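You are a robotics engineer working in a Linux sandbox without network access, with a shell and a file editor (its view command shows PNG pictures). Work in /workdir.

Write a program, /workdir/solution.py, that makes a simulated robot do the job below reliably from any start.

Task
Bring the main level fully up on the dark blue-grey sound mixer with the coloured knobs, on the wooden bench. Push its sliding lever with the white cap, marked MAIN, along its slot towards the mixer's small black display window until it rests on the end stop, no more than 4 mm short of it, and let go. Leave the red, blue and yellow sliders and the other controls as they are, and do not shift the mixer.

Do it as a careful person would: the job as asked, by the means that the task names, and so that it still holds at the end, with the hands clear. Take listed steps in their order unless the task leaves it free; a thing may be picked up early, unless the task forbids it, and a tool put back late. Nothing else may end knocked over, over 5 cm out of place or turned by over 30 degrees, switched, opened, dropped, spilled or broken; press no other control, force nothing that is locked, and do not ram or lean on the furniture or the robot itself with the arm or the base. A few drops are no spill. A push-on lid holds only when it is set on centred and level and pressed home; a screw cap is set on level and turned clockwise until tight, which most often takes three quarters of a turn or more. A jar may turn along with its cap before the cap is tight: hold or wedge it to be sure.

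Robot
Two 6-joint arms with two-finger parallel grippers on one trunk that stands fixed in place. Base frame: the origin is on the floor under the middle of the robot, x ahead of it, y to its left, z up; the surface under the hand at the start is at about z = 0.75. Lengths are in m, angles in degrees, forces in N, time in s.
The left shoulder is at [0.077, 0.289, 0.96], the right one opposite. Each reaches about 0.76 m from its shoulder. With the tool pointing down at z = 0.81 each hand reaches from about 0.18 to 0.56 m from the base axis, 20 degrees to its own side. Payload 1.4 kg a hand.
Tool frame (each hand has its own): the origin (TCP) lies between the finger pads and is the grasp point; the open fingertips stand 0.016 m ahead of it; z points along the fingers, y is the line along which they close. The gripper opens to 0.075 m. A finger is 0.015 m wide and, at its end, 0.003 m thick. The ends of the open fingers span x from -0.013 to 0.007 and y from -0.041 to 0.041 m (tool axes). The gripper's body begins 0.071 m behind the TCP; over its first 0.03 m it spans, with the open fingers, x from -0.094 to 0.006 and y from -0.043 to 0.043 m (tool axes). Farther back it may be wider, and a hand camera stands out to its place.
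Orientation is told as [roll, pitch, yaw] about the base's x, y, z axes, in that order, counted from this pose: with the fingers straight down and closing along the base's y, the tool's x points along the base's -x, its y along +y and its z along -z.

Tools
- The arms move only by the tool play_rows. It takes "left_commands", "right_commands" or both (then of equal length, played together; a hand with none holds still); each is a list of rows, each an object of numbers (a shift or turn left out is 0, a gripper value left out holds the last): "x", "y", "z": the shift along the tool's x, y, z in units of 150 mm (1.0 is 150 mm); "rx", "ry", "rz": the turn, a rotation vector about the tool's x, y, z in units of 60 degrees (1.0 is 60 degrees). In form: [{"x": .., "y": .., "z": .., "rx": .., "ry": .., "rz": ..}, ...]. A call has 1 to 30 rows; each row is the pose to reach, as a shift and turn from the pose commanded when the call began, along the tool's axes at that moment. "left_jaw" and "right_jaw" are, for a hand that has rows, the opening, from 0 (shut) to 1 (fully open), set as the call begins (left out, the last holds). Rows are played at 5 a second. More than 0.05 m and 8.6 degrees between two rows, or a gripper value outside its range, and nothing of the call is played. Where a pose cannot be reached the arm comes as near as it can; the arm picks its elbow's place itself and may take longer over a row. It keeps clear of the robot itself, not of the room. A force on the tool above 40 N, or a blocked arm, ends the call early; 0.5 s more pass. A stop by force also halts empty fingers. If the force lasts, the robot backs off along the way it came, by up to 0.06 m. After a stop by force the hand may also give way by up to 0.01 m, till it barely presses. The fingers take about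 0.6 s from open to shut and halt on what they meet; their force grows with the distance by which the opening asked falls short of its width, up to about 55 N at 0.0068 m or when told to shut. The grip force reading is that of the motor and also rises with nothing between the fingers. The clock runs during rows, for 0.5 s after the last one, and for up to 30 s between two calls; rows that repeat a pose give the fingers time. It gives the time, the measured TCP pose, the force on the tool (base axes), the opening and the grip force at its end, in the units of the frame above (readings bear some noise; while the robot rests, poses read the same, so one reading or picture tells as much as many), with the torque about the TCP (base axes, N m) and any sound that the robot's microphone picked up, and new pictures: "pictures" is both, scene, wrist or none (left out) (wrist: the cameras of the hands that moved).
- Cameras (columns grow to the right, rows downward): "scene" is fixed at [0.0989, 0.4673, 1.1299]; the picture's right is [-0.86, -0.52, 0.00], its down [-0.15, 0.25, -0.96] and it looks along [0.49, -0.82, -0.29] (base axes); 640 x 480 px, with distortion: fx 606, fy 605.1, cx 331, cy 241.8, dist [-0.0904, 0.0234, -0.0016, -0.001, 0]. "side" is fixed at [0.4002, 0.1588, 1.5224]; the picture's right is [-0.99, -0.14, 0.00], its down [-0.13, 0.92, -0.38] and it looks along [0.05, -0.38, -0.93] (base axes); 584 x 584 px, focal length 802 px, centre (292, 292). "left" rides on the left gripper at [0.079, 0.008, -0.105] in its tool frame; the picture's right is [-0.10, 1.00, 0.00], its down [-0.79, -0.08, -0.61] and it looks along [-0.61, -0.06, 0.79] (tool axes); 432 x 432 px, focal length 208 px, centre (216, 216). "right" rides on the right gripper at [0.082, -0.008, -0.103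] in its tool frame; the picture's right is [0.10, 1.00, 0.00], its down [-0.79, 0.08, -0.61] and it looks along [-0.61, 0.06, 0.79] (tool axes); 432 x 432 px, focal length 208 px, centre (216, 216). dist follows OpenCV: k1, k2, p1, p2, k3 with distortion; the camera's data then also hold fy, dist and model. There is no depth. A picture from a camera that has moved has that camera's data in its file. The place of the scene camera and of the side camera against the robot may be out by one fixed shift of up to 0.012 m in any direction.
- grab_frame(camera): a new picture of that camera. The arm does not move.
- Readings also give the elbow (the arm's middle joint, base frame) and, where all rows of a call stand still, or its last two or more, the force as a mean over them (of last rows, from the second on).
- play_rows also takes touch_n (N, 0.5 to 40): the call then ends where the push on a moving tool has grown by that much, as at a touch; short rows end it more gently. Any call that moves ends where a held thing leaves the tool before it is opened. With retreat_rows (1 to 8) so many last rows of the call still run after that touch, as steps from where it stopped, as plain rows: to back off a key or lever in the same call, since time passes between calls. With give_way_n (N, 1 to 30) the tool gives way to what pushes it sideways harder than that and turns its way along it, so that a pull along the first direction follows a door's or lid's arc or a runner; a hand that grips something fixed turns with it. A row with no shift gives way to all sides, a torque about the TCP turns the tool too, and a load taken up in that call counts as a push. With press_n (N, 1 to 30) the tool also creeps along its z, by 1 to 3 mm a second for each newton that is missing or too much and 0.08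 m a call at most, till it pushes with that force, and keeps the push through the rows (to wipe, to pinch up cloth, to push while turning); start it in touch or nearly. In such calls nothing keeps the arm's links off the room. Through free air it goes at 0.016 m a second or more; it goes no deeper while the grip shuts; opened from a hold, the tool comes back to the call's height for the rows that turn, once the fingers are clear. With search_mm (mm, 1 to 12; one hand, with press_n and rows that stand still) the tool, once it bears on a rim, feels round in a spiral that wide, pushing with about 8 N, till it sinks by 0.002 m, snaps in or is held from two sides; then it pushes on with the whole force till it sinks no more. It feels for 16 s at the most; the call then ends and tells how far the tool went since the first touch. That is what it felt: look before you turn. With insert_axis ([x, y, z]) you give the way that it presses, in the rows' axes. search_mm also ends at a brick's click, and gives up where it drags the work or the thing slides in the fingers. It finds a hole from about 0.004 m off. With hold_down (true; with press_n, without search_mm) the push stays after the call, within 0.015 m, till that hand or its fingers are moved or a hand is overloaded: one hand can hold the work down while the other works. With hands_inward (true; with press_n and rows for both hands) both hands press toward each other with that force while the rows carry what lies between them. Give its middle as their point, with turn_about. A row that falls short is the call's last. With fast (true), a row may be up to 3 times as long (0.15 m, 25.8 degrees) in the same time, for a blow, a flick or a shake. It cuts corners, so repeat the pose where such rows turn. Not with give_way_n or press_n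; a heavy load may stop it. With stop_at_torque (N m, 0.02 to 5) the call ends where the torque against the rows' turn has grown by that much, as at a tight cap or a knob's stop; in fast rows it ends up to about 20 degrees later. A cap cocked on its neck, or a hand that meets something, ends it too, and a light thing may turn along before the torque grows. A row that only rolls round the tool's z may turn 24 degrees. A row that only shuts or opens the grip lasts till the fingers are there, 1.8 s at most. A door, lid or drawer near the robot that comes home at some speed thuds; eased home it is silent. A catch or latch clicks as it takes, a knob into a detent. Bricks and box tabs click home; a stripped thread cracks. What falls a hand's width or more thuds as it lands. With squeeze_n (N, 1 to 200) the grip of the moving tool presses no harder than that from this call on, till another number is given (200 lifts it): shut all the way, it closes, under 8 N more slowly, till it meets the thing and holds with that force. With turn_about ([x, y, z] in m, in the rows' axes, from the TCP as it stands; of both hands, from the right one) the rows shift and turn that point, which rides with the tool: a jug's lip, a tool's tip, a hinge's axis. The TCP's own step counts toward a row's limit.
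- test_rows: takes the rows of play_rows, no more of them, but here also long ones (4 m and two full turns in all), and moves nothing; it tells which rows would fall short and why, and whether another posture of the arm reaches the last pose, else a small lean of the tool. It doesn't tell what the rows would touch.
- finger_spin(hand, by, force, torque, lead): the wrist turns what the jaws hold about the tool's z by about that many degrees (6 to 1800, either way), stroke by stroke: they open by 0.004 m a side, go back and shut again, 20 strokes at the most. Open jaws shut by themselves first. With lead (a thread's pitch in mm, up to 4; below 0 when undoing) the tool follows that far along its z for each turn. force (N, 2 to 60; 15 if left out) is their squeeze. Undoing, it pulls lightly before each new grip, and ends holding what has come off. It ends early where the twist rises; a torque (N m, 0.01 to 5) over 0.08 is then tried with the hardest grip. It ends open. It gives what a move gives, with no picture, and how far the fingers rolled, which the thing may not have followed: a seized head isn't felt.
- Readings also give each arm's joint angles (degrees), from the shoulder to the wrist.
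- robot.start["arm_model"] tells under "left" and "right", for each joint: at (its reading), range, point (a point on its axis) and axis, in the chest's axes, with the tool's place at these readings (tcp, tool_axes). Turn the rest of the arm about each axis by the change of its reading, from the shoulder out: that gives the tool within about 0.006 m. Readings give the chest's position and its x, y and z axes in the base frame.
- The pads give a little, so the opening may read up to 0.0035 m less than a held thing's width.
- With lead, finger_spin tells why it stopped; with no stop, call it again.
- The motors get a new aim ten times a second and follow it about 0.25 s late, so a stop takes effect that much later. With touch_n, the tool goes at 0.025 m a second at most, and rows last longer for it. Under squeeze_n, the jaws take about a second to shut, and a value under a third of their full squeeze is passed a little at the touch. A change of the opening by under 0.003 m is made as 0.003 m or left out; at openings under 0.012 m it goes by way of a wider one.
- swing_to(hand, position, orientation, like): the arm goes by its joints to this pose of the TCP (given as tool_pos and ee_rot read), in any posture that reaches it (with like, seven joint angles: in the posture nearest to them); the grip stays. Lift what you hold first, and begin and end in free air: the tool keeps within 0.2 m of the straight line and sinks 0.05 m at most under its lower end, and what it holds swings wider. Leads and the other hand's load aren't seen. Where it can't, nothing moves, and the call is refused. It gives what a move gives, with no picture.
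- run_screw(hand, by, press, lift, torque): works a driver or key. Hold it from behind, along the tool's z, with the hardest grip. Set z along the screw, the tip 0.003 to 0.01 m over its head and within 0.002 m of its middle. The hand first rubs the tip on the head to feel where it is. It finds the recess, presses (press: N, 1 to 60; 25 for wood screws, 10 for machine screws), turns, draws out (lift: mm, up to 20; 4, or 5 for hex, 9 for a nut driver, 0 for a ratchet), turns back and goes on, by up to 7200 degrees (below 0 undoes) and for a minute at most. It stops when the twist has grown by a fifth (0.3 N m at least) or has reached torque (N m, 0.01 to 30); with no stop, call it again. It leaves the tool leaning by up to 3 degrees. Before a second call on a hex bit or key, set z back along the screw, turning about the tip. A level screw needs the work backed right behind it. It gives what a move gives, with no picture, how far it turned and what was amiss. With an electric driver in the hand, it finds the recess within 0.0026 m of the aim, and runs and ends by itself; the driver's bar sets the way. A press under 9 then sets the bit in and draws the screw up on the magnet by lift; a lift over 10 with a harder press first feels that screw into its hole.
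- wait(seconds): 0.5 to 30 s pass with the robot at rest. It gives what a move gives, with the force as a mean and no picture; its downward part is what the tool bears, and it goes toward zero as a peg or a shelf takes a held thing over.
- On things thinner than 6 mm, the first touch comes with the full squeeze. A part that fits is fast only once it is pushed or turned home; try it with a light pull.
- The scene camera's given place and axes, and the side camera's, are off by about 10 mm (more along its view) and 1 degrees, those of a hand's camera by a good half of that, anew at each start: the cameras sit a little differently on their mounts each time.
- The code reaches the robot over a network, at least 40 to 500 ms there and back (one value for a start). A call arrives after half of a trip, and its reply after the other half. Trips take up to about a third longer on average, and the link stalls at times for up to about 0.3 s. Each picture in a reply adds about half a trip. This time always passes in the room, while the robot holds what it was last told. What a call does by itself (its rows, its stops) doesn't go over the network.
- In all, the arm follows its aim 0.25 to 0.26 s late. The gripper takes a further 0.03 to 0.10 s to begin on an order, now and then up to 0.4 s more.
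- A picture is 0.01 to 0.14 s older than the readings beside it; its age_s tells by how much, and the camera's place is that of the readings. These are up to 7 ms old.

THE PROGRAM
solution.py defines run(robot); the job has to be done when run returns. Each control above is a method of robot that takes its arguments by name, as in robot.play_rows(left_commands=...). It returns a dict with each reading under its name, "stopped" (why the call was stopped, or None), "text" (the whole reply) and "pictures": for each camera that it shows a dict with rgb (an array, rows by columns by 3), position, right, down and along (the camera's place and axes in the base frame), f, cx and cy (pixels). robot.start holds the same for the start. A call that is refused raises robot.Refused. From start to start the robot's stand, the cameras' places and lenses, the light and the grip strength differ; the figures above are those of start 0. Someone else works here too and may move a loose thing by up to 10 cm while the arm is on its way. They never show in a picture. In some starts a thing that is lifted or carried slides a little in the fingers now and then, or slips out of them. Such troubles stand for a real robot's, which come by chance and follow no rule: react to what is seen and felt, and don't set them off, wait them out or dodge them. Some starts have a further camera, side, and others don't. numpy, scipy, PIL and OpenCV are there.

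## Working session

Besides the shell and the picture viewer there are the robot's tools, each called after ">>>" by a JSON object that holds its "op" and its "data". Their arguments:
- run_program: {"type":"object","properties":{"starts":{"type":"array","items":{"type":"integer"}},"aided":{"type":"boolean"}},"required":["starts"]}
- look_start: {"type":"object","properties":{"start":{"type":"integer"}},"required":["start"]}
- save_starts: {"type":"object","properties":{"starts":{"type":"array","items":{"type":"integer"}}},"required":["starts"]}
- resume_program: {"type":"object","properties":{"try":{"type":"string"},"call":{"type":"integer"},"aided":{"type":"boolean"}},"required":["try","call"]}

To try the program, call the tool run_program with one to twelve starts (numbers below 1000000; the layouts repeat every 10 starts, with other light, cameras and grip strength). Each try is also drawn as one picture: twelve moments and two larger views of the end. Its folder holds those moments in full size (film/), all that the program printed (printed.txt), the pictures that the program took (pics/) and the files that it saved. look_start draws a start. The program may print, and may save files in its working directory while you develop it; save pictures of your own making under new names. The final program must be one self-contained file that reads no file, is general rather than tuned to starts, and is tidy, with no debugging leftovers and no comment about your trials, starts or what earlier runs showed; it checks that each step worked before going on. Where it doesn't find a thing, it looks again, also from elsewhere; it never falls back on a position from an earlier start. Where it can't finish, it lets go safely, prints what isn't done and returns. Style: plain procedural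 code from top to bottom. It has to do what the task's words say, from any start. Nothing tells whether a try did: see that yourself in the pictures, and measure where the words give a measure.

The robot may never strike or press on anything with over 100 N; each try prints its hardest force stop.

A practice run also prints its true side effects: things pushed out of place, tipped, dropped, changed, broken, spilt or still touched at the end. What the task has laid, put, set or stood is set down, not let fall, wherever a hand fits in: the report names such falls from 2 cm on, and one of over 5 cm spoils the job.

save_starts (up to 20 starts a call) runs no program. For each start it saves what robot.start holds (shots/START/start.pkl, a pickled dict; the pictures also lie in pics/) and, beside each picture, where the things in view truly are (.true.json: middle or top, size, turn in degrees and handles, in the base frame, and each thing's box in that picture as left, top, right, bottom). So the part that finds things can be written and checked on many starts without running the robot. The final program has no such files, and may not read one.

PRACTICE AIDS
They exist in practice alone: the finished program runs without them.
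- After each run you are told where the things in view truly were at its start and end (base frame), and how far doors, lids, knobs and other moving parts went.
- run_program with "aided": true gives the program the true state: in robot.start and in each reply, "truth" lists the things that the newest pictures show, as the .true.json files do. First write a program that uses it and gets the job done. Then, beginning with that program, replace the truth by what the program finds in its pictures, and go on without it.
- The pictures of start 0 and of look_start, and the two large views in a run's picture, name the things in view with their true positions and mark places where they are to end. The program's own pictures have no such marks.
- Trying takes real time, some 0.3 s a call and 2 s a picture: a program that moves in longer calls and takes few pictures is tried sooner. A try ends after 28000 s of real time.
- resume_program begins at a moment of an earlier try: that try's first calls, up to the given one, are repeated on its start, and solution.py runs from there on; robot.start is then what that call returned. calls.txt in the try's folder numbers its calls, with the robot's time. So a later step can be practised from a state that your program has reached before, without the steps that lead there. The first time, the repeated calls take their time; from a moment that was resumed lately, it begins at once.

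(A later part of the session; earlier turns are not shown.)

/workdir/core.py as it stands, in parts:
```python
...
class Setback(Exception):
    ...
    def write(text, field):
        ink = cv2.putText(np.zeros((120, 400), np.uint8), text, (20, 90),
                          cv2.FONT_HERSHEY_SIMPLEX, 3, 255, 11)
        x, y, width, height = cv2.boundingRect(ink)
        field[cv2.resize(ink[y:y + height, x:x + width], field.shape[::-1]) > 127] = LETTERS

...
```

```bash
cd /workdir && cat core.py
```

```text
"""Slide the mixer's MAIN lever up to its end stop with the shut fingertips of one hand.

The arm's readings are too rough for a cap this small, so the hand camera does the measuring:
it sees the fingertips, and a drawing of the mixer's panel is fitted to each of its pictures.

Panel frame: the origin is on the panel under the MAIN cap at its lowest level, x runs along
the slot towards the display, y across to the other sliders, z up. Lengths are in m.
"""
from itertools import product

import cv2
import numpy as np
from scipy.optimize import least_squares
from scipy.spatial.transform import Rotation

# The mixer. Its channels are listed in the order MAIN, TAPE, AUX, MIC.
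LANES = (0.0, 0.052, 0.098, 0.144)
LABELS = (("MAIN", 0.0138), ("TAPE", 0.0149), ("AUX", 0.0117), ("MIC", 0.0094))  # half widths
HUES = (50, 210, 2)  # of the TAPE, AUX and MIC caps and knobs
TRAVEL = 0.060
CAP_HALF = np.array([0.011, 0.0063])
CAP_FOOT, CAP_TOP = 0.002, 0.013
KNOB_X, KNOB_RADIUS, KNOB_TOP = 0.134, 0.0088, 0.0162
KEY_X, KEY_HALF, KEY_TOP = 0.090, np.array([0.0066, 0.0092]), 0.004
PANEL_OVER_BENCH = 0.045

# The drawing of the panel. Each solid has two paints in a row: its sides, then its top.
X_MIN, X_MAX, Y_MIN, Y_MAX = -0.023, 0.160, -0.024, 0.168
TEXEL = 0.0002
OVERSAMPLE = 3
BARE, LETTERS, TICKS, SLOT, DISPLAY, CAPS, KNOBS, KEYS, PAINTS = 1, 2, 3, 4, 5, 6, 14, 20, 22
GOOD_FIT = 0.55  # share of the picture's detail that the drawing has to explain

# The hand. The "tip" is the lowest corner of the shut fingers, which the hand camera sees.
BENCH_Z = 0.75
TIP_IN_TOOL = np.array([0.006, 0.0, 0.016])
TIP_THICKNESS = 0.0034
TILT = 30  # degrees forward, for reach
NOSE = 0.011  # how far the tilted fingers stand ahead of the tip at the cap's height
REST_SPOTS = ((0.26, 0.24, 0.90), (0.26, 0.32, 0.87), (0.24, 0.17, 0.87))  # y to the hand's side
LOOKOUTS = ((0.40, -0.01, 0.97), (0.36, -0.07, 1.00), (0.42, 0.12, 0.97), (0.32, 0.05, 0.97))

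# The push.
GLIDE = ((0.060, 0.070), (0.045, 0.032), (0.028, 0.012), (0.016, 0.005))  # gap to cap, height
RIDE = 0.0035  # height of the tip over the panel
STEP = 0.012
OVERRUN = 0.002
MAX_LAG = 0.014  # the soft arm pushes the harder, the farther it is behind its command
AT_STOP = TRAVEL - 0.002


class Setback(Exception):
    """A step did not work; the message tells which."""


# ---------------------------------------------------------------- moving a hand

def tool_axes(roll_pitch_yaw):
    return Rotation.from_euler("xyz", roll_pitch_yaw, degrees=True).as_matrix() * [-1, 1, -1]


def read_pose(reply, side):
    return np.array(reply[side + "_tool_pos"]), tool_axes(reply[side + "_ee_rot"])


def straight_rows(start, goal):
    """Rows that lead in a straight line from one pose to another, and settle there."""
    shift = start[1].T @ (goal[0] - start[0])
    turn = Rotation.from_matrix(start[1].T @ goal[1]).as_rotvec(degrees=True)
    count = int(max(np.linalg.norm(shift) / 0.025, np.linalg.norm(turn) / 5)) + 2
    whole = np.r_[shift / 0.15, turn / 60]
    return [dict(zip(("x", "y", "z", "rx", "ry", "rz"), (whole * min(i / count, 1)).tolist()))
            for i in range(1, count + 2)]


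def in_reach(robot, hand, position, axes):
    rows = straight_rows(hand["aim"], (position, axes))
    return "every row is in reach" in robot.test_rows(**{hand["side"] + "_commands": rows})["text"]


def move(robot, hand, position, axes, jaw=0.0, pictures="wrist"):
    """Command a pose of the TCP, and keep track of what the arm was last told."""
    side = hand["side"]
    rows = straight_rows(hand["aim"], (position, axes))
    reply = robot.play_rows(pictures=pictures, **{side + "_commands": rows, side + "_jaw": jaw})
    if reply["stopped"] or "out of reach" in reply["text"]:
        hand["aim"] = read_pose(reply, side)
        raise Setback(f"the {side} arm stopped short ({reply['stopped'] or 'out of reach'})")
    hand["aim"] = (np.array(position), axes)
    return reply


def shift(robot, hand, seen, step):
    """Move the hand by a step that is given in the panel's axes."""
    position = hand["aim"][0] + seen["heading"] @ step
    if not in_reach(robot, hand, position, hand["aim"][1]):
        raise Setback(f"the lever is out of the {hand['side']} hand's reach")
    return move(robot, hand, position, hand["aim"][1])


def own_side(hand, spot):
    return np.array(spot) * [1, 1 if hand["side"] == "left" else -1, 1]


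def lift_off(robot, hand):
    """Rise clear of the controls. Rising more than going back keeps the soft arm from dipping."""
    position, axes = hand["aim"]
    rise = REST_SPOTS[0][2] - 0.02 - position[2]
    if rise > 0.01:
        back = -axes[:, 2] * [1, 1, 0] / np.sin(np.radians(TILT))
        move(robot, hand, position + rise * (0.6 * back + [0, 0, 1]), axes, pictures="none")


def park(robot, hand):
    """Bring the hand to rest at its own side. Tells whether it got there."""
    for _ in range(3):
        try:
            lift_off(robot, hand)
            move(robot, hand, own_side(hand, REST_SPOTS[0]), tool_axes([0, 0, 0]), pictures="none")
            return True
        except (Setback, robot.Refused) as setback:
            print("While parking:", setback)
    return False


# ---------------------------------------------------------------- finding the fingertips

def camera_pose(picture):
    axes = np.array([picture["right"], picture["down"], picture["along"]]).T
    return Rotation.from_matrix(axes).as_matrix(), np.array(picture["position"])


def to_pixels(points, picture):
    """Where points in the camera's frame lie in its picture."""
    return points[..., :2] / points[..., 2:] * picture["f"] + [picture["cx"], picture["cy"]]


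def project(points, camera, picture):
    return to_pixels((np.asarray(points) - camera[1]) @ camera[0], picture)


def find_apex(picture, near):
    """The end of the grey finger that stands out against the wood near a pixel, or None."""
    zoom, half = 4, 28
    left, top = np.round(near).astype(int) - half
    patch = picture["rgb"][top:top + 2 * half, left:left + 2 * half].astype(np.float32)
    warmth = cv2.GaussianBlur(patch[..., 0] - patch[..., 2], (0, 0), 0.6)
    wood, finger = np.median(warmth[:half]), np.percentile(warmth, 3)
    grey = cv2.resize(warmth, None, fx=zoom, fy=zoom) < (wood + finger) / 2
    _, parts = cv2.connectedComponents(grey.astype(np.uint8))
    from_below = parts[-1][parts[-1] > 0]
    if wood - finger < 20 or not from_below.size:
        return None
    rows, cols = np.nonzero(parts == np.bincount(from_below).argmax())
    end = rows < rows.min() + 2 * zoom
    if rows.min() == 0 or np.ptp(cols[end]) > 10 * zoom:
        return None
    return np.array([left, top]) + np.array([cols[end].mean() + 0.5, rows.min()]) / zoom


def find_tip(robot, hand):
    """Measure where the tip lies in the hand camera's frame, from the open and shut fingers."""
    side = hand["side"]
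    for spot in REST_SPOTS:
        points, pixels = [], []
        for jaw, fingers in ((1.0, (-1, 1)), (0.0, (0,))):
            reply = move(robot, hand, own_side(hand, spot), tool_axes([0, 0, 0]), jaw, "none")
            if abs(reply[side + "_width"] - 0.075 * jaw) > 0.001:
                robot.wait(seconds=1)
            reply = robot.grab_frame(camera=side)
            picture = reply["pictures"][side]
            camera = camera_pose(picture)
            position, axes = read_pose(reply, side)
            spread = (reply[side + "_width"] + TIP_THICKNESS) / 2
            for finger in fingers:
                point = position + axes @ (TIP_IN_TOOL + [0, finger * spread, 0])
                points.append((point - camera[1]) @ camera[0])
                pixels.append(find_apex(picture, to_pixels(points[-1], picture)))
        if any(pixel is None for pixel in pixels):
            continue
        fit = least_squares(lambda s: (to_pixels(points + s, picture) - pixels).ravel(), np.zeros(3))
        if np.abs(fit.fun).max() < 2.5 and np.linalg.norm(fit.x) < 0.04:
            hand["tip"] = points[-1] + fit.x
            hand["open_view"] = open_view(picture, pixels[-1])
            return
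    raise Setback(f"the {side} hand's fingertips were not found in its pictures")


def open_view(picture, apex):
    """Mask of the picture's upper part, true where the shut fingers hide nothing."""
    rows, cols = np.mgrid[:int(apex[1]) + 70, :picture["rgb"].shape[1]]
    below = rows - apex[1]
    half_width = 5 + 0.55 * np.maximum(below, 0) + 0.3 * np.maximum(below - 20, 0)
    return (below < -3) | (np.abs(cols - apex[0]) > half_width)


# ---------------------------------------------------------------- drawing the panel

def panel_print():
    """The flat print on the panel as a map of paints, with x up and y to the left."""
    sheet = np.full((round((X_MAX - X_MIN) / TEXEL), round((Y_MAX - Y_MIN) / TEXEL)), BARE, np.uint8)

    def area(x0, x1, y, half):
        return sheet[round((X_MAX - x1) / TEXEL):round((X_MAX - x0) / TEXEL),
                     round((Y_MAX - y - half) / TEXEL):round((Y_MAX - y + half) / TEXEL)]

    def write(text, field):
        ink = cv2.putText(np.zeros((120, 400), np.uint8), text, (20, 90),
                          cv2.FONT_HERSHEY_SIMPLEX, 3, 255, 11)
        x, y, width, height = cv2.boundingRect(ink)
        field[cv2.resize(ink[y:y + height, x:x + width], field.shape[::-1]) > 127] = LETTERS

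    for y, (text, half) in zip(LANES, LABELS):
        write(text, area(-0.0215, -0.0131, y, half))
        for x in np.linspace(0, TRAVEL, 9):
            area(x - 0.0004, x + 0.0004, y, 0.012)[:] = TICKS
        area(-0.004, TRAVEL + 0.0035, y, 0.0012)[:] = SLOT
    for y in LANES[1:]:
        write("GAIN", area(0.110, 0.115, y, 0.0085))
    area(0.1298, 0.1469, 0, 0.0217)[:] = DISPLAY
    return sheet


PRINT = panel_print()


def panel_solids(levels):
    """Caps, knobs and keys, each as middle, outline, foot, top and paint."""
    angles = np.radians(np.arange(11.25, 360, 22.5))
    circle = np.c_[np.cos(angles), np.sin(angles)]
    cap = np.sign(circle) * (CAP_HALF - 0.0012) + circle * 0.0012
    solids = [((level, y), cap, CAP_FOOT, CAP_TOP, CAPS + 2 * i)
              for i, (level, y) in enumerate(zip(levels, LANES))]
    for i, y in enumerate(LANES[1:]):
        solids.append(((KNOB_X, y), circle * KNOB_RADIUS, 0, KNOB_TOP, KNOBS + 2 * i))
        solids.append(((KEY_X, y), np.sign(circle) * KEY_HALF, 0, KEY_TOP, KEYS))
    return solids


def draw_panel(camera, levels, picture, shape):
    """The paints that the camera would see, OVERSAMPLE times finer than its picture."""
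    axes, place = camera
    lens = np.array([[picture["f"], 0, picture["cx"]], [0, picture["f"], picture["cy"]], [0, 0, 1]])
    finer = np.array([[OVERSAMPLE, 0, -0.5], [0, OVERSAMPLE, -0.5], [0, 0, 1]])
    corner = np.array([X_MAX - TEXEL / 2, Y_MAX - TEXEL / 2, 0]) - place
    plane = np.column_stack([(0, -TEXEL, 0), (-TEXEL, 0, 0), corner])
    drawing = cv2.warpPerspective(PRINT, finer @ lens @ axes.T @ plane,
                                  (shape[1] * OVERSAMPLE, shape[0] * OVERSAMPLE),
                                  flags=cv2.INTER_NEAREST)

    def fill(points, paint):
        if ((points - place) @ axes[:, 2]).min() > 0.01:
            pixels = np.round((project(points, camera, picture) * OVERSAMPLE - 0.5) * 16)
            cv2.fillConvexPoly(drawing, cv2.convexHull(pixels.astype(np.int32)), paint, shift=4)

    far_first = sorted(panel_solids(levels), key=lambda solid: -np.linalg.norm(solid[0] - place[:2]))
    for middle, outline, foot, top, paint in far_first:
        base = np.c_[middle + outline, np.full(len(outline), foot)]
        lid = np.c_[middle + outline * 0.96, np.full(len(outline), top)]
        fill(np.r_[base, lid], paint)
        fill(lid, paint + 1)
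        if paint < KNOBS:
            fill((lid - lid.mean(0)) * [0.03, 1, 1] + lid.mean(0), SLOT)
    return drawing


# ---------------------------------------------------------------- finding the panel

def colour_spots(picture, hue, saturation):
    """Middles of the small patches of one colour."""
    smooth = cv2.GaussianBlur(picture["rgb"].astype(np.float32) / 255, (0, 0), 0.8)
    h, s, v = cv2.split(cv2.cvtColor(smooth, cv2.COLOR_RGB2HSV))
    mask = ((np.abs((h - hue + 180) % 360 - 180) < 15) & (s > saturation) & (v > 0.12))
    mask = cv2.morphologyEx(mask.astype(np.uint8), cv2.MORPH_CLOSE, np.ones((3, 3)))
    mask = cv2.morphologyEx(mask, cv2.MORPH_OPEN, np.ones((3, 3)))
    _, _, stats, middles = cv2.connectedComponentsWithStats(mask)
    size = stats[:, cv2.CC_STAT_AREA]
    return middles[(size > 14) & (size < 2500)] + 0.5


def guess_panel(picture, saturation):
    """Yield rough camera poses and levels: a row of coloured knobs with matching caps before it."""
    axes, place = camera_pose(picture)
    height = BENCH_Z + PANEL_OVER_BENCH
    spots = []
    for hue in HUES:
        pixels = colour_spots(picture, hue, saturation)
        rays = np.c_[(pixels - [picture["cx"], picture["cy"]]) / picture["f"], np.ones(len(pixels))]
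        spots.append([(pixel, place + ray * (height + KNOB_TOP / 2 - place[2]) / ray[2])
                      for pixel, ray in zip(pixels, rays @ axes.T) if ray[2] < -0.1])
    for knobs in product(*spots):
        yellow, blue, red = (spot[1] for spot in knobs)
        span = np.linalg.norm(red - yellow)
        scale = span / (LANES[3] - LANES[1])
        if not 0.6 < scale < 1.7 or np.linalg.norm((red + yellow) / 2 - blue) > 0.12 * span:
            continue
        across = (red - yellow) / span
        frame = np.column_stack([np.cross(across, (0, 0, 1)), across, (0, 0, 1)])
        middle = np.array([KNOB_X, LANES[2], KNOB_TOP / 2])
        caps = []
        for y, candidates in zip(LANES[1:], spots):
            placed = [(pixel, middle + (point - blue) @ frame / scale) for pixel, point in candidates]
            in_lane = [(abs(at[1] - y), *pixel) for pixel, at in placed
                       if -0.05 < at[0] < TRAVEL + 0.025 and abs(at[1] - y) < 0.035]
            caps += [min(in_lane)[1:]] if in_lane else []
        if len(caps) < 3:
            continue
        pixels = np.array([spot[0] for spot in knobs] + caps)

        def pose(x):
            turned = Rotation.from_rotvec(x[:3]).as_matrix() @ frame.T @ axes
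            return turned, middle + (place - blue) @ frame / scale + x[3:6]

        def misfit(x):
            points = [(KNOB_X, y, KNOB_TOP / 2) for y in LANES[1:]]
            points += [(level, y, (CAP_FOOT + CAP_TOP) / 2) for level, y in zip(x[6:], LANES[1:])]
            return np.r_[(project(points, pose(x), picture) - pixels).ravel(), x[:3] / 0.3]

        fit = least_squares(misfit, np.r_[np.zeros(6), np.full(3, 0.001)], x_scale=0.01,
                            bounds=([-np.inf] * 6 + [0] * 3, [np.inf] * 6 + [TRAVEL] * 3))
        if np.abs(fit.fun).max() < 3:
            yield pose(fit.x), np.r_[0, fit.x[6:]]


def scan_main_level(picture, camera, visible):
    """The level at which a cap in the MAIN slot would cover the whitest pixels."""
    levels = np.arange(0, TRAVEL + 0.0005, 0.001)
    body = np.array(list(product(np.linspace(-0.01, 0.01, 9), np.linspace(-0.0055, 0.0055, 9),
                                 np.linspace(CAP_FOOT, CAP_TOP, 5))))
    pixels = project(body + levels[:, None, None] * [1, 0, 0], camera, picture) - 0.5
    pixels = pixels.astype(np.float32)
    whiteness = picture["rgb"][:len(visible)].min(axis=2) * visible
    total, weight = (cv2.remap(layer.astype(np.float32), pixels, None, cv2.INTER_LINEAR).sum(axis=1)
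                     for layer in (whiteness, visible))
    return levels[np.argmax(total / (weight + 10))]


def fit_step(picture, camera, levels, visible, blur):
    """One Gauss-Newton step on the camera's pose and the levels; also tells how well they fit.

    The paints' colours are taken from the picture, and slow changes of light are filtered out.
    """
    axes, place = camera
    drawing = draw_panel(camera, levels, picture, visible.shape)
    paints = drawing[OVERSAMPLE // 2::OVERSAMPLE, OVERSAMPLE // 2::OVERSAMPLE]
    used = (cv2.erode(paints, np.ones((3, 3))) > 0) & visible
    if used.sum() < 1500:
        return camera, levels, 0.0
    mask = used.astype(np.float32)[..., None]
    wide = (max(21, 7 * int(blur)),) * 2
    near_share = cv2.GaussianBlur(mask, (0, 0), blur)[used][:, None]
    wide_share = cv2.blur(mask, wide)[used][:, None]

    def detail(image):
        image = image * mask
        return (cv2.GaussianBlur(image, (0, 0), blur)[used] / near_share
                - cv2.blur(image, wide)[used] / wide_share)

    covers = np.dstack([cv2.resize(cv2.compare(drawing, paint, cv2.CMP_EQ), visible.shape[::-1],
                                   interpolation=cv2.INTER_AREA)
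                        for paint in range(LETTERS, PAINTS)]) / np.float32(255)
    seen, drawn = detail(picture["rgb"][:len(visible)] / np.float32(255)), detail(covers)
    colours = np.linalg.solve(drawn.T @ drawn + 0.01 * np.eye(drawn.shape[1]), drawn.T @ seen)
    error = seen - drawn @ colours
    slope_down, slope_right = map(detail, np.gradient(covers @ np.float32(colours), axis=(0, 1)))

    rows, cols = np.nonzero(used)
    x, y = (cols + 0.5 - picture["cx"]) / picture["f"], (rows + 0.5 - picture["cy"]) / picture["f"]
    height = np.where(cv2.dilate(paints, np.ones((3, 3)))[used] >= CAPS, 0.008, 0)
    nearness = np.clip((axes[2, 0] * x + axes[2, 1] * y + axes[2, 2]) / (height - place[2]), 0, 100)
    flow = [(x * y, 1 + y * y), (-1 - x * x, -x * y), (y, -x),
            (-nearness, 0 * x), (0 * x, -nearness), (x * nearness, y * nearness)]
    for i in range(len(LANES)):
        on_cap = cv2.dilate(np.uint8(paints // 2 == CAPS // 2 + i), np.ones((5, 5)))[used] * nearness
        flow.append((on_cap * (axes[0, 0] - x * axes[0, 2]), on_cap * (axes[0, 1] - y * axes[0, 2])))
    jacobian = -picture["f"] * np.stack([slope_right, slope_down], axis=2) @ np.array(flow).T

    size = np.linalg.norm(error, axis=1)
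    trust = np.repeat(1 / (1 + (size / (4 * np.median(size) + 0.001)) ** 2), 3)
    jacobian = jacobian.reshape(-1, len(flow))
    weighted = jacobian.T * trust
    step = np.linalg.solve(weighted @ jacobian + np.diag([1] * 3 + [100] * 7), weighted @ error.ravel())
    camera = axes @ Rotation.from_rotvec(step[:3]).as_matrix(), place + axes @ step[3:6]
    levels = np.clip(levels + step[6:], -0.003, TRAVEL + 0.003)
    return camera, levels, 1 - (error ** 2).sum() / (seen ** 2).sum()


def fit_panel(hand, picture, camera, levels):
    """Fit the drawing to the picture, coarse to fine. Gives what was seen, or None."""
    for blur in (5, 5, 3, 3, 3, 1.5, 1.5, 1.5, 0.8, 0.8, 0.8, 0.8):
        if blur >= 3:
            levels = np.r_[scan_main_level(picture, camera, hand["open_view"]), levels[1:]]
        camera, levels, quality = fit_step(picture, camera, levels, hand["open_view"], blur)
    read_axes, read_place = camera_pose(picture)
    panel_axes = read_axes @ camera[0].T
    if quality < GOOD_FIT or panel_axes[2, 2] < np.cos(np.radians(15)):
        return None
    yaw = np.arctan2(panel_axes[1, 0], panel_axes[0, 0])
    tip = camera[1] + camera[0] @ hand["tip"]
    return {"levels": levels, "tip": tip, "gap": levels[0] - CAP_HALF[0] - NOSE - tip[0],
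            "panel": (panel_axes, read_place - panel_axes @ camera[1]), "quality": quality,
            "heading": Rotation.from_euler("z", yaw).as_matrix()}


def look(hand, reply, before=None):
    """Find the panel in the reply's picture: where it was seen before, else anywhere."""
    picture = reply["pictures"][hand["side"]]
    if before:
        (axes, place), (panel_axes, origin) = camera_pose(picture), before["panel"]
        camera = panel_axes.T @ axes, (place - origin) @ panel_axes
        seen = fit_panel(hand, picture, camera, before["levels"])
        if seen:
            return seen
    for saturation in (0.42, 0.52, 0.33):
        for camera, levels in guess_panel(picture, saturation):
            seen = fit_panel(hand, picture, camera, levels)
            if seen:
                return seen
    return None


# ---------------------------------------------------------------- the job

def find_mixer(robot, hand):
    axes = tool_axes([0, -TILT, 0])
    for spot in LOOKOUTS:
        if in_reach(robot, hand, own_side(hand, spot), axes):
            seen = look(hand, move(robot, hand, own_side(hand, spot), axes))
            if seen:
                return seen
    raise Setback(f"the {hand['side']} hand's camera did not find the mixer")


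def shift_and_look(robot, hand, before, step):
    seen = look(hand, shift(robot, hand, before, step), before)
    seen = seen or look(hand, robot.grab_frame(camera=hand["side"]), before)
    if not seen:
        raise Setback("the mixer went out of sight")
    return seen


def approach(robot, hand, seen):
    """Glide down behind the MAIN cap. Going only forwards keeps the joints' friction steady."""
    for gap, height in GLIDE:
        step = [seen["gap"] - gap, -seen["tip"][1], height - seen["tip"][2]]
        seen = shift_and_look(robot, hand, seen, step)
    return seen


def push(robot, hand, seen):
    """Advance along the slot in short steps until the cap stands at the end of its travel."""
    lag = 0.0
    for _ in range(20):
        tip, level = seen["tip"], seen["levels"][0]
        if seen["gap"] < -0.008 or abs(tip[1]) > 0.012 or tip[2] > CAP_TOP:
            raise Setback("the fingers are not behind the cap")
        ahead = min(STEP, TRAVEL - level + max(seen["gap"], 0) + OVERRUN, MAX_LAG - lag)
        steer = np.clip([-tip[1], RIDE - tip[2]], -0.4 * ahead, 0.4 * ahead)
        seen = shift_and_look(robot, hand, seen, np.r_[ahead, steer])
        lag += ahead - (seen["tip"][0] - tip[0])
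        if min(level, seen["levels"][0]) > AT_STOP or lag > MAX_LAG - OVERRUN:
            break
    return seen


def bring_up(robot, hand):
    """One go at the lever. Gives the levels as seen once the fingers are off it."""
    seen = find_mixer(robot, hand)
    print("Levels in mm:", np.round(seen["levels"] * 1000, 1))
    seen = approach(robot, hand, seen)
    seen = push(robot, hand, seen)
    seen = shift_and_look(robot, hand, seen, [-0.02, 0, 0.03])
    seen = shift_and_look(robot, hand, seen, [0, 0, 0.035])
    return seen["levels"]


def run(robot):
    right, left = ({"side": side, "aim": read_pose(robot.start, side)} for side in ("right", "left"))
    park(robot, left)
    for hand in (right, right, left, right, left):
        level = 0
        try:
            if "tip" not in hand:
                find_tip(robot, hand)
            level = bring_up(robot, hand)[0]
        except (Setback, robot.Refused) as setback:
            print("Setback:", setback)
        park(robot, hand)
        if level > AT_STOP:
            print(f"Done: MAIN stands at {level * 1000:.1f} of {TRAVEL * 1000:.0f} mm.")
            return
    print("Not done: MAIN was not seen at its end stop.")
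```

```bash
cd /workdir && cat devhook.txt && echo ------- && cat exp1.txt && echo ------ && cat show.py && ls runs
```

```text
# ---- dev logging
import pickle
np.set_printoptions(precision=1,suppress=True,linewidth=200)
LOG=[]
_look=look
def look(hand,reply,before=None):
    s=_look(hand,reply,before);h=hand['side']
    LOG.append(dict(reply,tag='',hand=dict(hand),before=before,seen=s))
    if s is None: print('no fit');return s
    print(len(LOG)-1,h,'t',reply['time'],'tip',s['tip']*1000,'gap %.1f'%(s['gap']*1000),'lev',s['levels']*1000,'q %.2f'%s['quality'],'rd-aim',(read_pose(reply,h)[0]-hand['aim'][0])*1000,'F',reply[h+'_ft_force'],'rot',Rotation.from_matrix(s['panel'][0]).as_rotvec(degrees=True))
    return s
_run=run
def run(robot):
    try:_run(robot)
    finally: pickle.dump(LOG,open('log.pkl','wb'))
-------

def bring_up(robot, hand):
    print('tip',hand['tip']*1000)
    seen = find_mixer(robot, hand)
    seen = approach(robot, hand, seen)
    seen = push(robot, hand, seen)
    print('overshoot')
    for i in range(7):
        seen = shift_and_look(robot, hand, seen, [0.004, 0, 0])
        if abs(LOG[-1][hand['side']+'_ft_force'][0])>28: break
    seen = shift_and_look(robot, hand, seen, [-0.03, 0, 0.03])
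    seen = shift_and_look(robot, hand, seen, [-0.01, 0, 0.035])
    print('touch')
    lv=seen['levels']
    seen = shift_and_look(robot, hand, seen, [0.0-seen['tip'][0], -seen['tip'][1], 0.02-seen['tip'][2]])
    seen = shift_and_look(robot, hand, seen, [0.008, -seen['tip'][1], 0.005-seen['tip'][2]])
    for i in range(6):
        seen = shift_and_look(robot, hand, seen, [0.001, 0, -0.003])
    return lv
------
import pickle,cv2,numpy as np,sys
L=pickle.load(open(sys.argv[1]+'/log.pkl','rb'))
idx=[int(a) for a in sys.argv[2:]] or range(len(L))
ims=[]
for i in idx:
    r=L[i]
    for c in('right','left'):
      if c in r['pictures']:
        im=r['pictures'][c]['rgb'][:,:,::-1].copy(); cv2.putText(im,f"{i} {r['tag']}",(5,25),0,0.8,(0,255,0),2); ims.append(im)
while len(ims)%4: ims.append(ims[0]*0)
cv2.imwrite('view/a.png',np.vstack([np.hstack(ims[i:i+4]) for i in range(0,len(ims),4)]))
002_start0
003_start2
003_start6
004_start2
```

```bash
cd /workdir && python - <<'E'
s=open('core.py').read()
s=s.replace('''                robot.wait(seconds=1)
            reply = robot.grab_frame(camera=side)
            picture = reply["pictures"][side]
''','''                reply = robot.wait(seconds=1)
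            picture = robot.grab_frame(camera=side)["pictures"][side]
''')
open('core.py','w').write(s)
d=open('devhook.txt').read()
d=d.replace("""    if s is None: print('no fit');return s
""","""    if s is None: print('no fit');return s
    if h+'_ft_force' not in reply: print('grab fit',s['tip']*1000,s['levels']*1000);return s
""")
open('devhook.txt','w').write(d)
E
cat core.py devhook.txt exp1.txt > solution.py; python -c "import solution"
```

```text
(no output)
```

>>> {"op": "run_program", "data": {"starts": [2]}}

```text
start 2: the program ran to its end; ended at 304 s after 197 calls; force stops 0; side effects: none; picture: runs/005_start2/film.png
truly, at the start (base frame, m): main fader middle [0.467, -0.022, 0.802], slid to 0.0 (shut 0.0, open 0.06); mic fader middle [0.467, 0.122, 0.802], slid to 0.0 (shut 0.0, open 0.06); aux fader middle [0.467, 0.076, 0.802], slid to 0.0 (shut 0.0, open 0.06); tape fader middle [0.467, 0.03, 0.802], slid to 0.0 (shut 0.0, open 0.06); headphone plug middle [0.47, 0.255, 0.793], turned -90.0 degrees; headphone amplifier middle [0.47, 0.262, 0.768], turned -90.0 degrees; mic mute key middle [0.557, 0.122, 0.797], slid to -0.0 (shut 0.0, open 0.002); burn key middle [0.525, 0.232, 0.78], slid to -0.0 (shut 0.0, open 0.002); aux mute key middle [0.557, 0.076, 0.797], slid to -0.0 (shut 0.0, open 0.002); headphone cord middle [0.562, 0.191, 0.777]; tape mute key middle [0.557, 0.03, 0.797], slid to -0.0 (shut 0.0, open 0.002); tape play key middle [0.463, -0.165, 0.802], slid to -0.0 (shut 0.0, open 0.004); lid release key middle [0.522, 0.282, 0.781], slid to -0.0 (shut 0.0, open 0.002); tape stop key middle [0.463, -0.207, 0.802], slid to -0.0 (shut 0.0, open 0.004); tape rewind key middle [0.463, -0.123, 0.802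], slid to -0.0 (shut 0.0, open 0.004); mixer middle [0.572, 0.05, 0.772], turned -90.0 degrees
truly, at the end (base frame, m): main fader middle [0.513, -0.022, 0.802], slid to 0.0464 (shut 0.0, open 0.06); tape volume knob middle [0.435, -0.217, 0.779], turned to 135.0 degrees (shut 0.0, open 270.0); tape stop key middle [0.463, -0.207, 0.802], slid to -0.0 (shut 0.0, open 0.004); tape play key middle [0.463, -0.165, 0.802], slid to -0.0 (shut 0.0, open 0.004); mic fader middle [0.467, 0.122, 0.802], slid to 0.0 (shut 0.0, open 0.06); tape rewind key middle [0.463, -0.123, 0.802], slid to -0.0 (shut 0.0, open 0.004); low c piano key middle [0.488, -0.316, 0.78], turned to -0.0 degrees (shut 0.0, open 4.0); low d piano key middle [0.482, -0.339, 0.78], turned to -0.0 degrees (shut 0.0, open 4.0); aux fader middle [0.467, 0.076, 0.802], slid to 0.0 (shut 0.0, open 0.06); low e piano key middle [0.488, -0.363, 0.78], turned to -0.0 degrees (shut 0.0, open 4.0); low f piano key middle [0.488, -0.381, 0.78], turned to -0.0 degrees (shut 0.0, open 4.0); low g piano key middle [0.482, -0.405, 0.78], turned to -0.0 degrees (shut 0.0, open 4.0); low d sharp piano key middle [0.516, -0.35, 0.786], turned to -0.0 degrees (shut 0.0, open 4.0); tape player lid middle [0.538, -0.165, 0.801], turned to -0.0 degrees (shut 0.0, open 90.0); low a piano key middle [0.482, -0.426, 0.78], turned to -0.0 degrees (shut 0.0, open 4.0); tape fader middle [0.467, 0.03, 0.802], slid to 0.0 (shut 0.0, open 0.06)
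truly, parts that move: main fader slides from 0 (shut) to 60 (open) mm: 0 at the start, 0 to 46.4 on the way, 46.4 at the end; mic fader slides from 0 (shut) to 60 (open) mm: 0 at the start, 0 to 0 on the way, 0 at the end; aux fader slides from 0 (shut) to 60 (open) mm: 0 at the start, 0 to 0 on the way, 0 at the end; tape fader slides from 0 (shut) to 60 (open) mm: 0 at the start, 0 to 0 on the way, 0 at the end; mic mute key slides from 0 (shut) to 2 (open) mm: -0 at the start, -0 to -0 on the way, -0 at the end; burn key slides from 0 (shut) to 2 (open) mm: -0 at the start, -0 to -0 on the way, -0 at the end; aux mute key slides from 0 (shut) to 2 (open) mm: -0 at the start, -0 to -0 on the way, -0 at the end; tape mute key slides from 0 (shut) to 2 (open) mm: -0 at the start, -0 to -0 on the way, -0 at the end
ft t 250.5 tip [-7.3 -1.6  5.3] gap -8.8 lev [ 5.9 -2.2 -0.2 -1. ] q 0.79 rd-aim [ 1.  -1.1  4.5] F [-4.2, 2.9, 0.6] rot [-2.  -2.1 -1.2]
73 left t 253.4 tip [-3.9 -2.6  5.2] gap -11.4 lev [ 6.6 -2.1  0.2 -1. ] q 0.80 rd-aim [ 0.4 -1.9  4.3] F [-6.7, 6.1, 0.2] rot [-1.9 -2.  -1.2]
74 left t 255.9 tip [ 0.7 -2.1  5.5] gap -17.6 lev [ 5.1 -1.9  0.1 -0.7] q 0.79 rd-aim [ 0.9 -1.7  4.9] F [-0.8, 1.5, 0.3] rot [-1.9 -2.1 -1.2]
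75 left t 258.5 tip [ 4.3 -2.3  5.1] gap -10.3 lev [15.9 -0.1  0.2 -0.6] q 0.80 rd-aim [ 0.5 -1.5  4.3] F [-4.2, 4.4, 0.2] rot [-1.9 -2.1 -1.2]
76 left t 261.3 tip [ 8.7 -2.7  6. ] gap -25.5 lev [ 5.1  0.6  0.2 -0.6] q 0.79 rd-aim [ 0.9 -1.5  5.5] F [-4.4, 3.9, 0.2] rot [-1.9 -2.1 -1.2]
77 left t 264.2 tip [12.5 -3.4  5.4] gap -8.2 lev [26.3  0.6  0.4 -0.7] q 0.80 rd-aim [ 0.9 -2.3  4.9] F [-4.3, 4.4, -0.1] rot [-1.9 -2.  -1.2]
78 left t 267.1 tip [16.1 -3.3  6.2] gap -1.3 lev [36.8  0.4  0.3 -0.5] q 0.80 rd-aim [ 0.7 -2.1  5.6] F [-5.2, 3.2, -0.1] rot [-1.8 -2.  -1.2]
79 left t 270.2 tip [-12.2  -0.8  24.8] gap 20.9 lev [30.7 -1.7 -0.6 -0.6] q 0.81 rd-aim [ 1.5 -2.2 -5.1] F [2.3, -2.8, -1.1] rot [-1.9 -2.1 -1.4]
80 left t 273.4 tip [-25.3   2.8  53.4] gap 56.4 lev [53.1 -1.9 -2.  -1.2] q 0.80 rd-aim [ -1.6   1.3 -11.1] F [3.4, -3.6, -1.4] rot [-2.1 -2.  -1.5]
touch
81 left t 276.7 tip [-2.4 -2.9 33.3] gap 42.2 lev [61.8 -0.  -0.4 -0.2] q 0.79 rd-aim [-2.9  0.9  1. ] F [-3.7, 3.7, -0.6] rot [-1.9 -2.  -1.2]
82 left t 279.6 tip [10.  -4.4 13.3] gap 15.2 lev [47.2  0.5  0.3 -0.6] q 0.80 rd-aim [ 1.  -3.3  9.2] F [-1.6, 0.9, 1.4] rot [-1.8 -2.  -1.2]
83 left t 282.4 tip [11.  -3.1  8.5] gap -27.4 lev [ 5.6  0.5  0.4 -0.5] q 0.79 rd-aim [ 1.2 -2.1  7.6] F [-0.4, 0.7, 2.5] rot [-1.9 -2.1 -1.1]
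84 left t 285.1 tip [11.8 -3.2  6.9] gap -28.5 lev [ 5.3  0.4  0.4 -0.6] q 0.79 rd-aim [ 1.  -2.   8.8] F [0.3, 0.2, 1.2] rot [-1.9 -2.  -1.1]
85 left t 287.7 tip [12.5 -3.3  2.9] gap -30.5 lev [ 4.   0.6  0.4 -0.6] q 0.79 rd-aim [ 0.7 -2.   7.5] F [-2.5, 0.2, 2.9] rot [-1.9 -2.  -1.2]
86 left t 290.6 tip [13.  -2.9  1.6] gap -30.9 lev [ 4.   0.6  0.4 -0.5] q 0.79 rd-aim [ 0.2 -1.6  9.3] F [-0.3, 0.3, 2.7] rot [-1.9 -2.  -1.1]
87 left t 293.5 tip [13.1 -3.   1.7] gap -31.0 lev [ 4.1  0.7  0.3 -0.6] q 0.79 rd-aim [-0.6 -1.6 12. ] F [-5.9, 3.9, 3.0] rot [-1.9 -2.  -1.1]
88 left t 296.6 tip [13.4 -3.   1.6] gap -30.9 lev [ 4.4  0.6  0.3 -0.5] q 0.79 rd-aim [-1.4 -1.7 14.8] F [-6.9, 3.1, 3.7] rot [-1.8 -2.  -1.1]
Not done: MAIN was not seen at its end stop.
```

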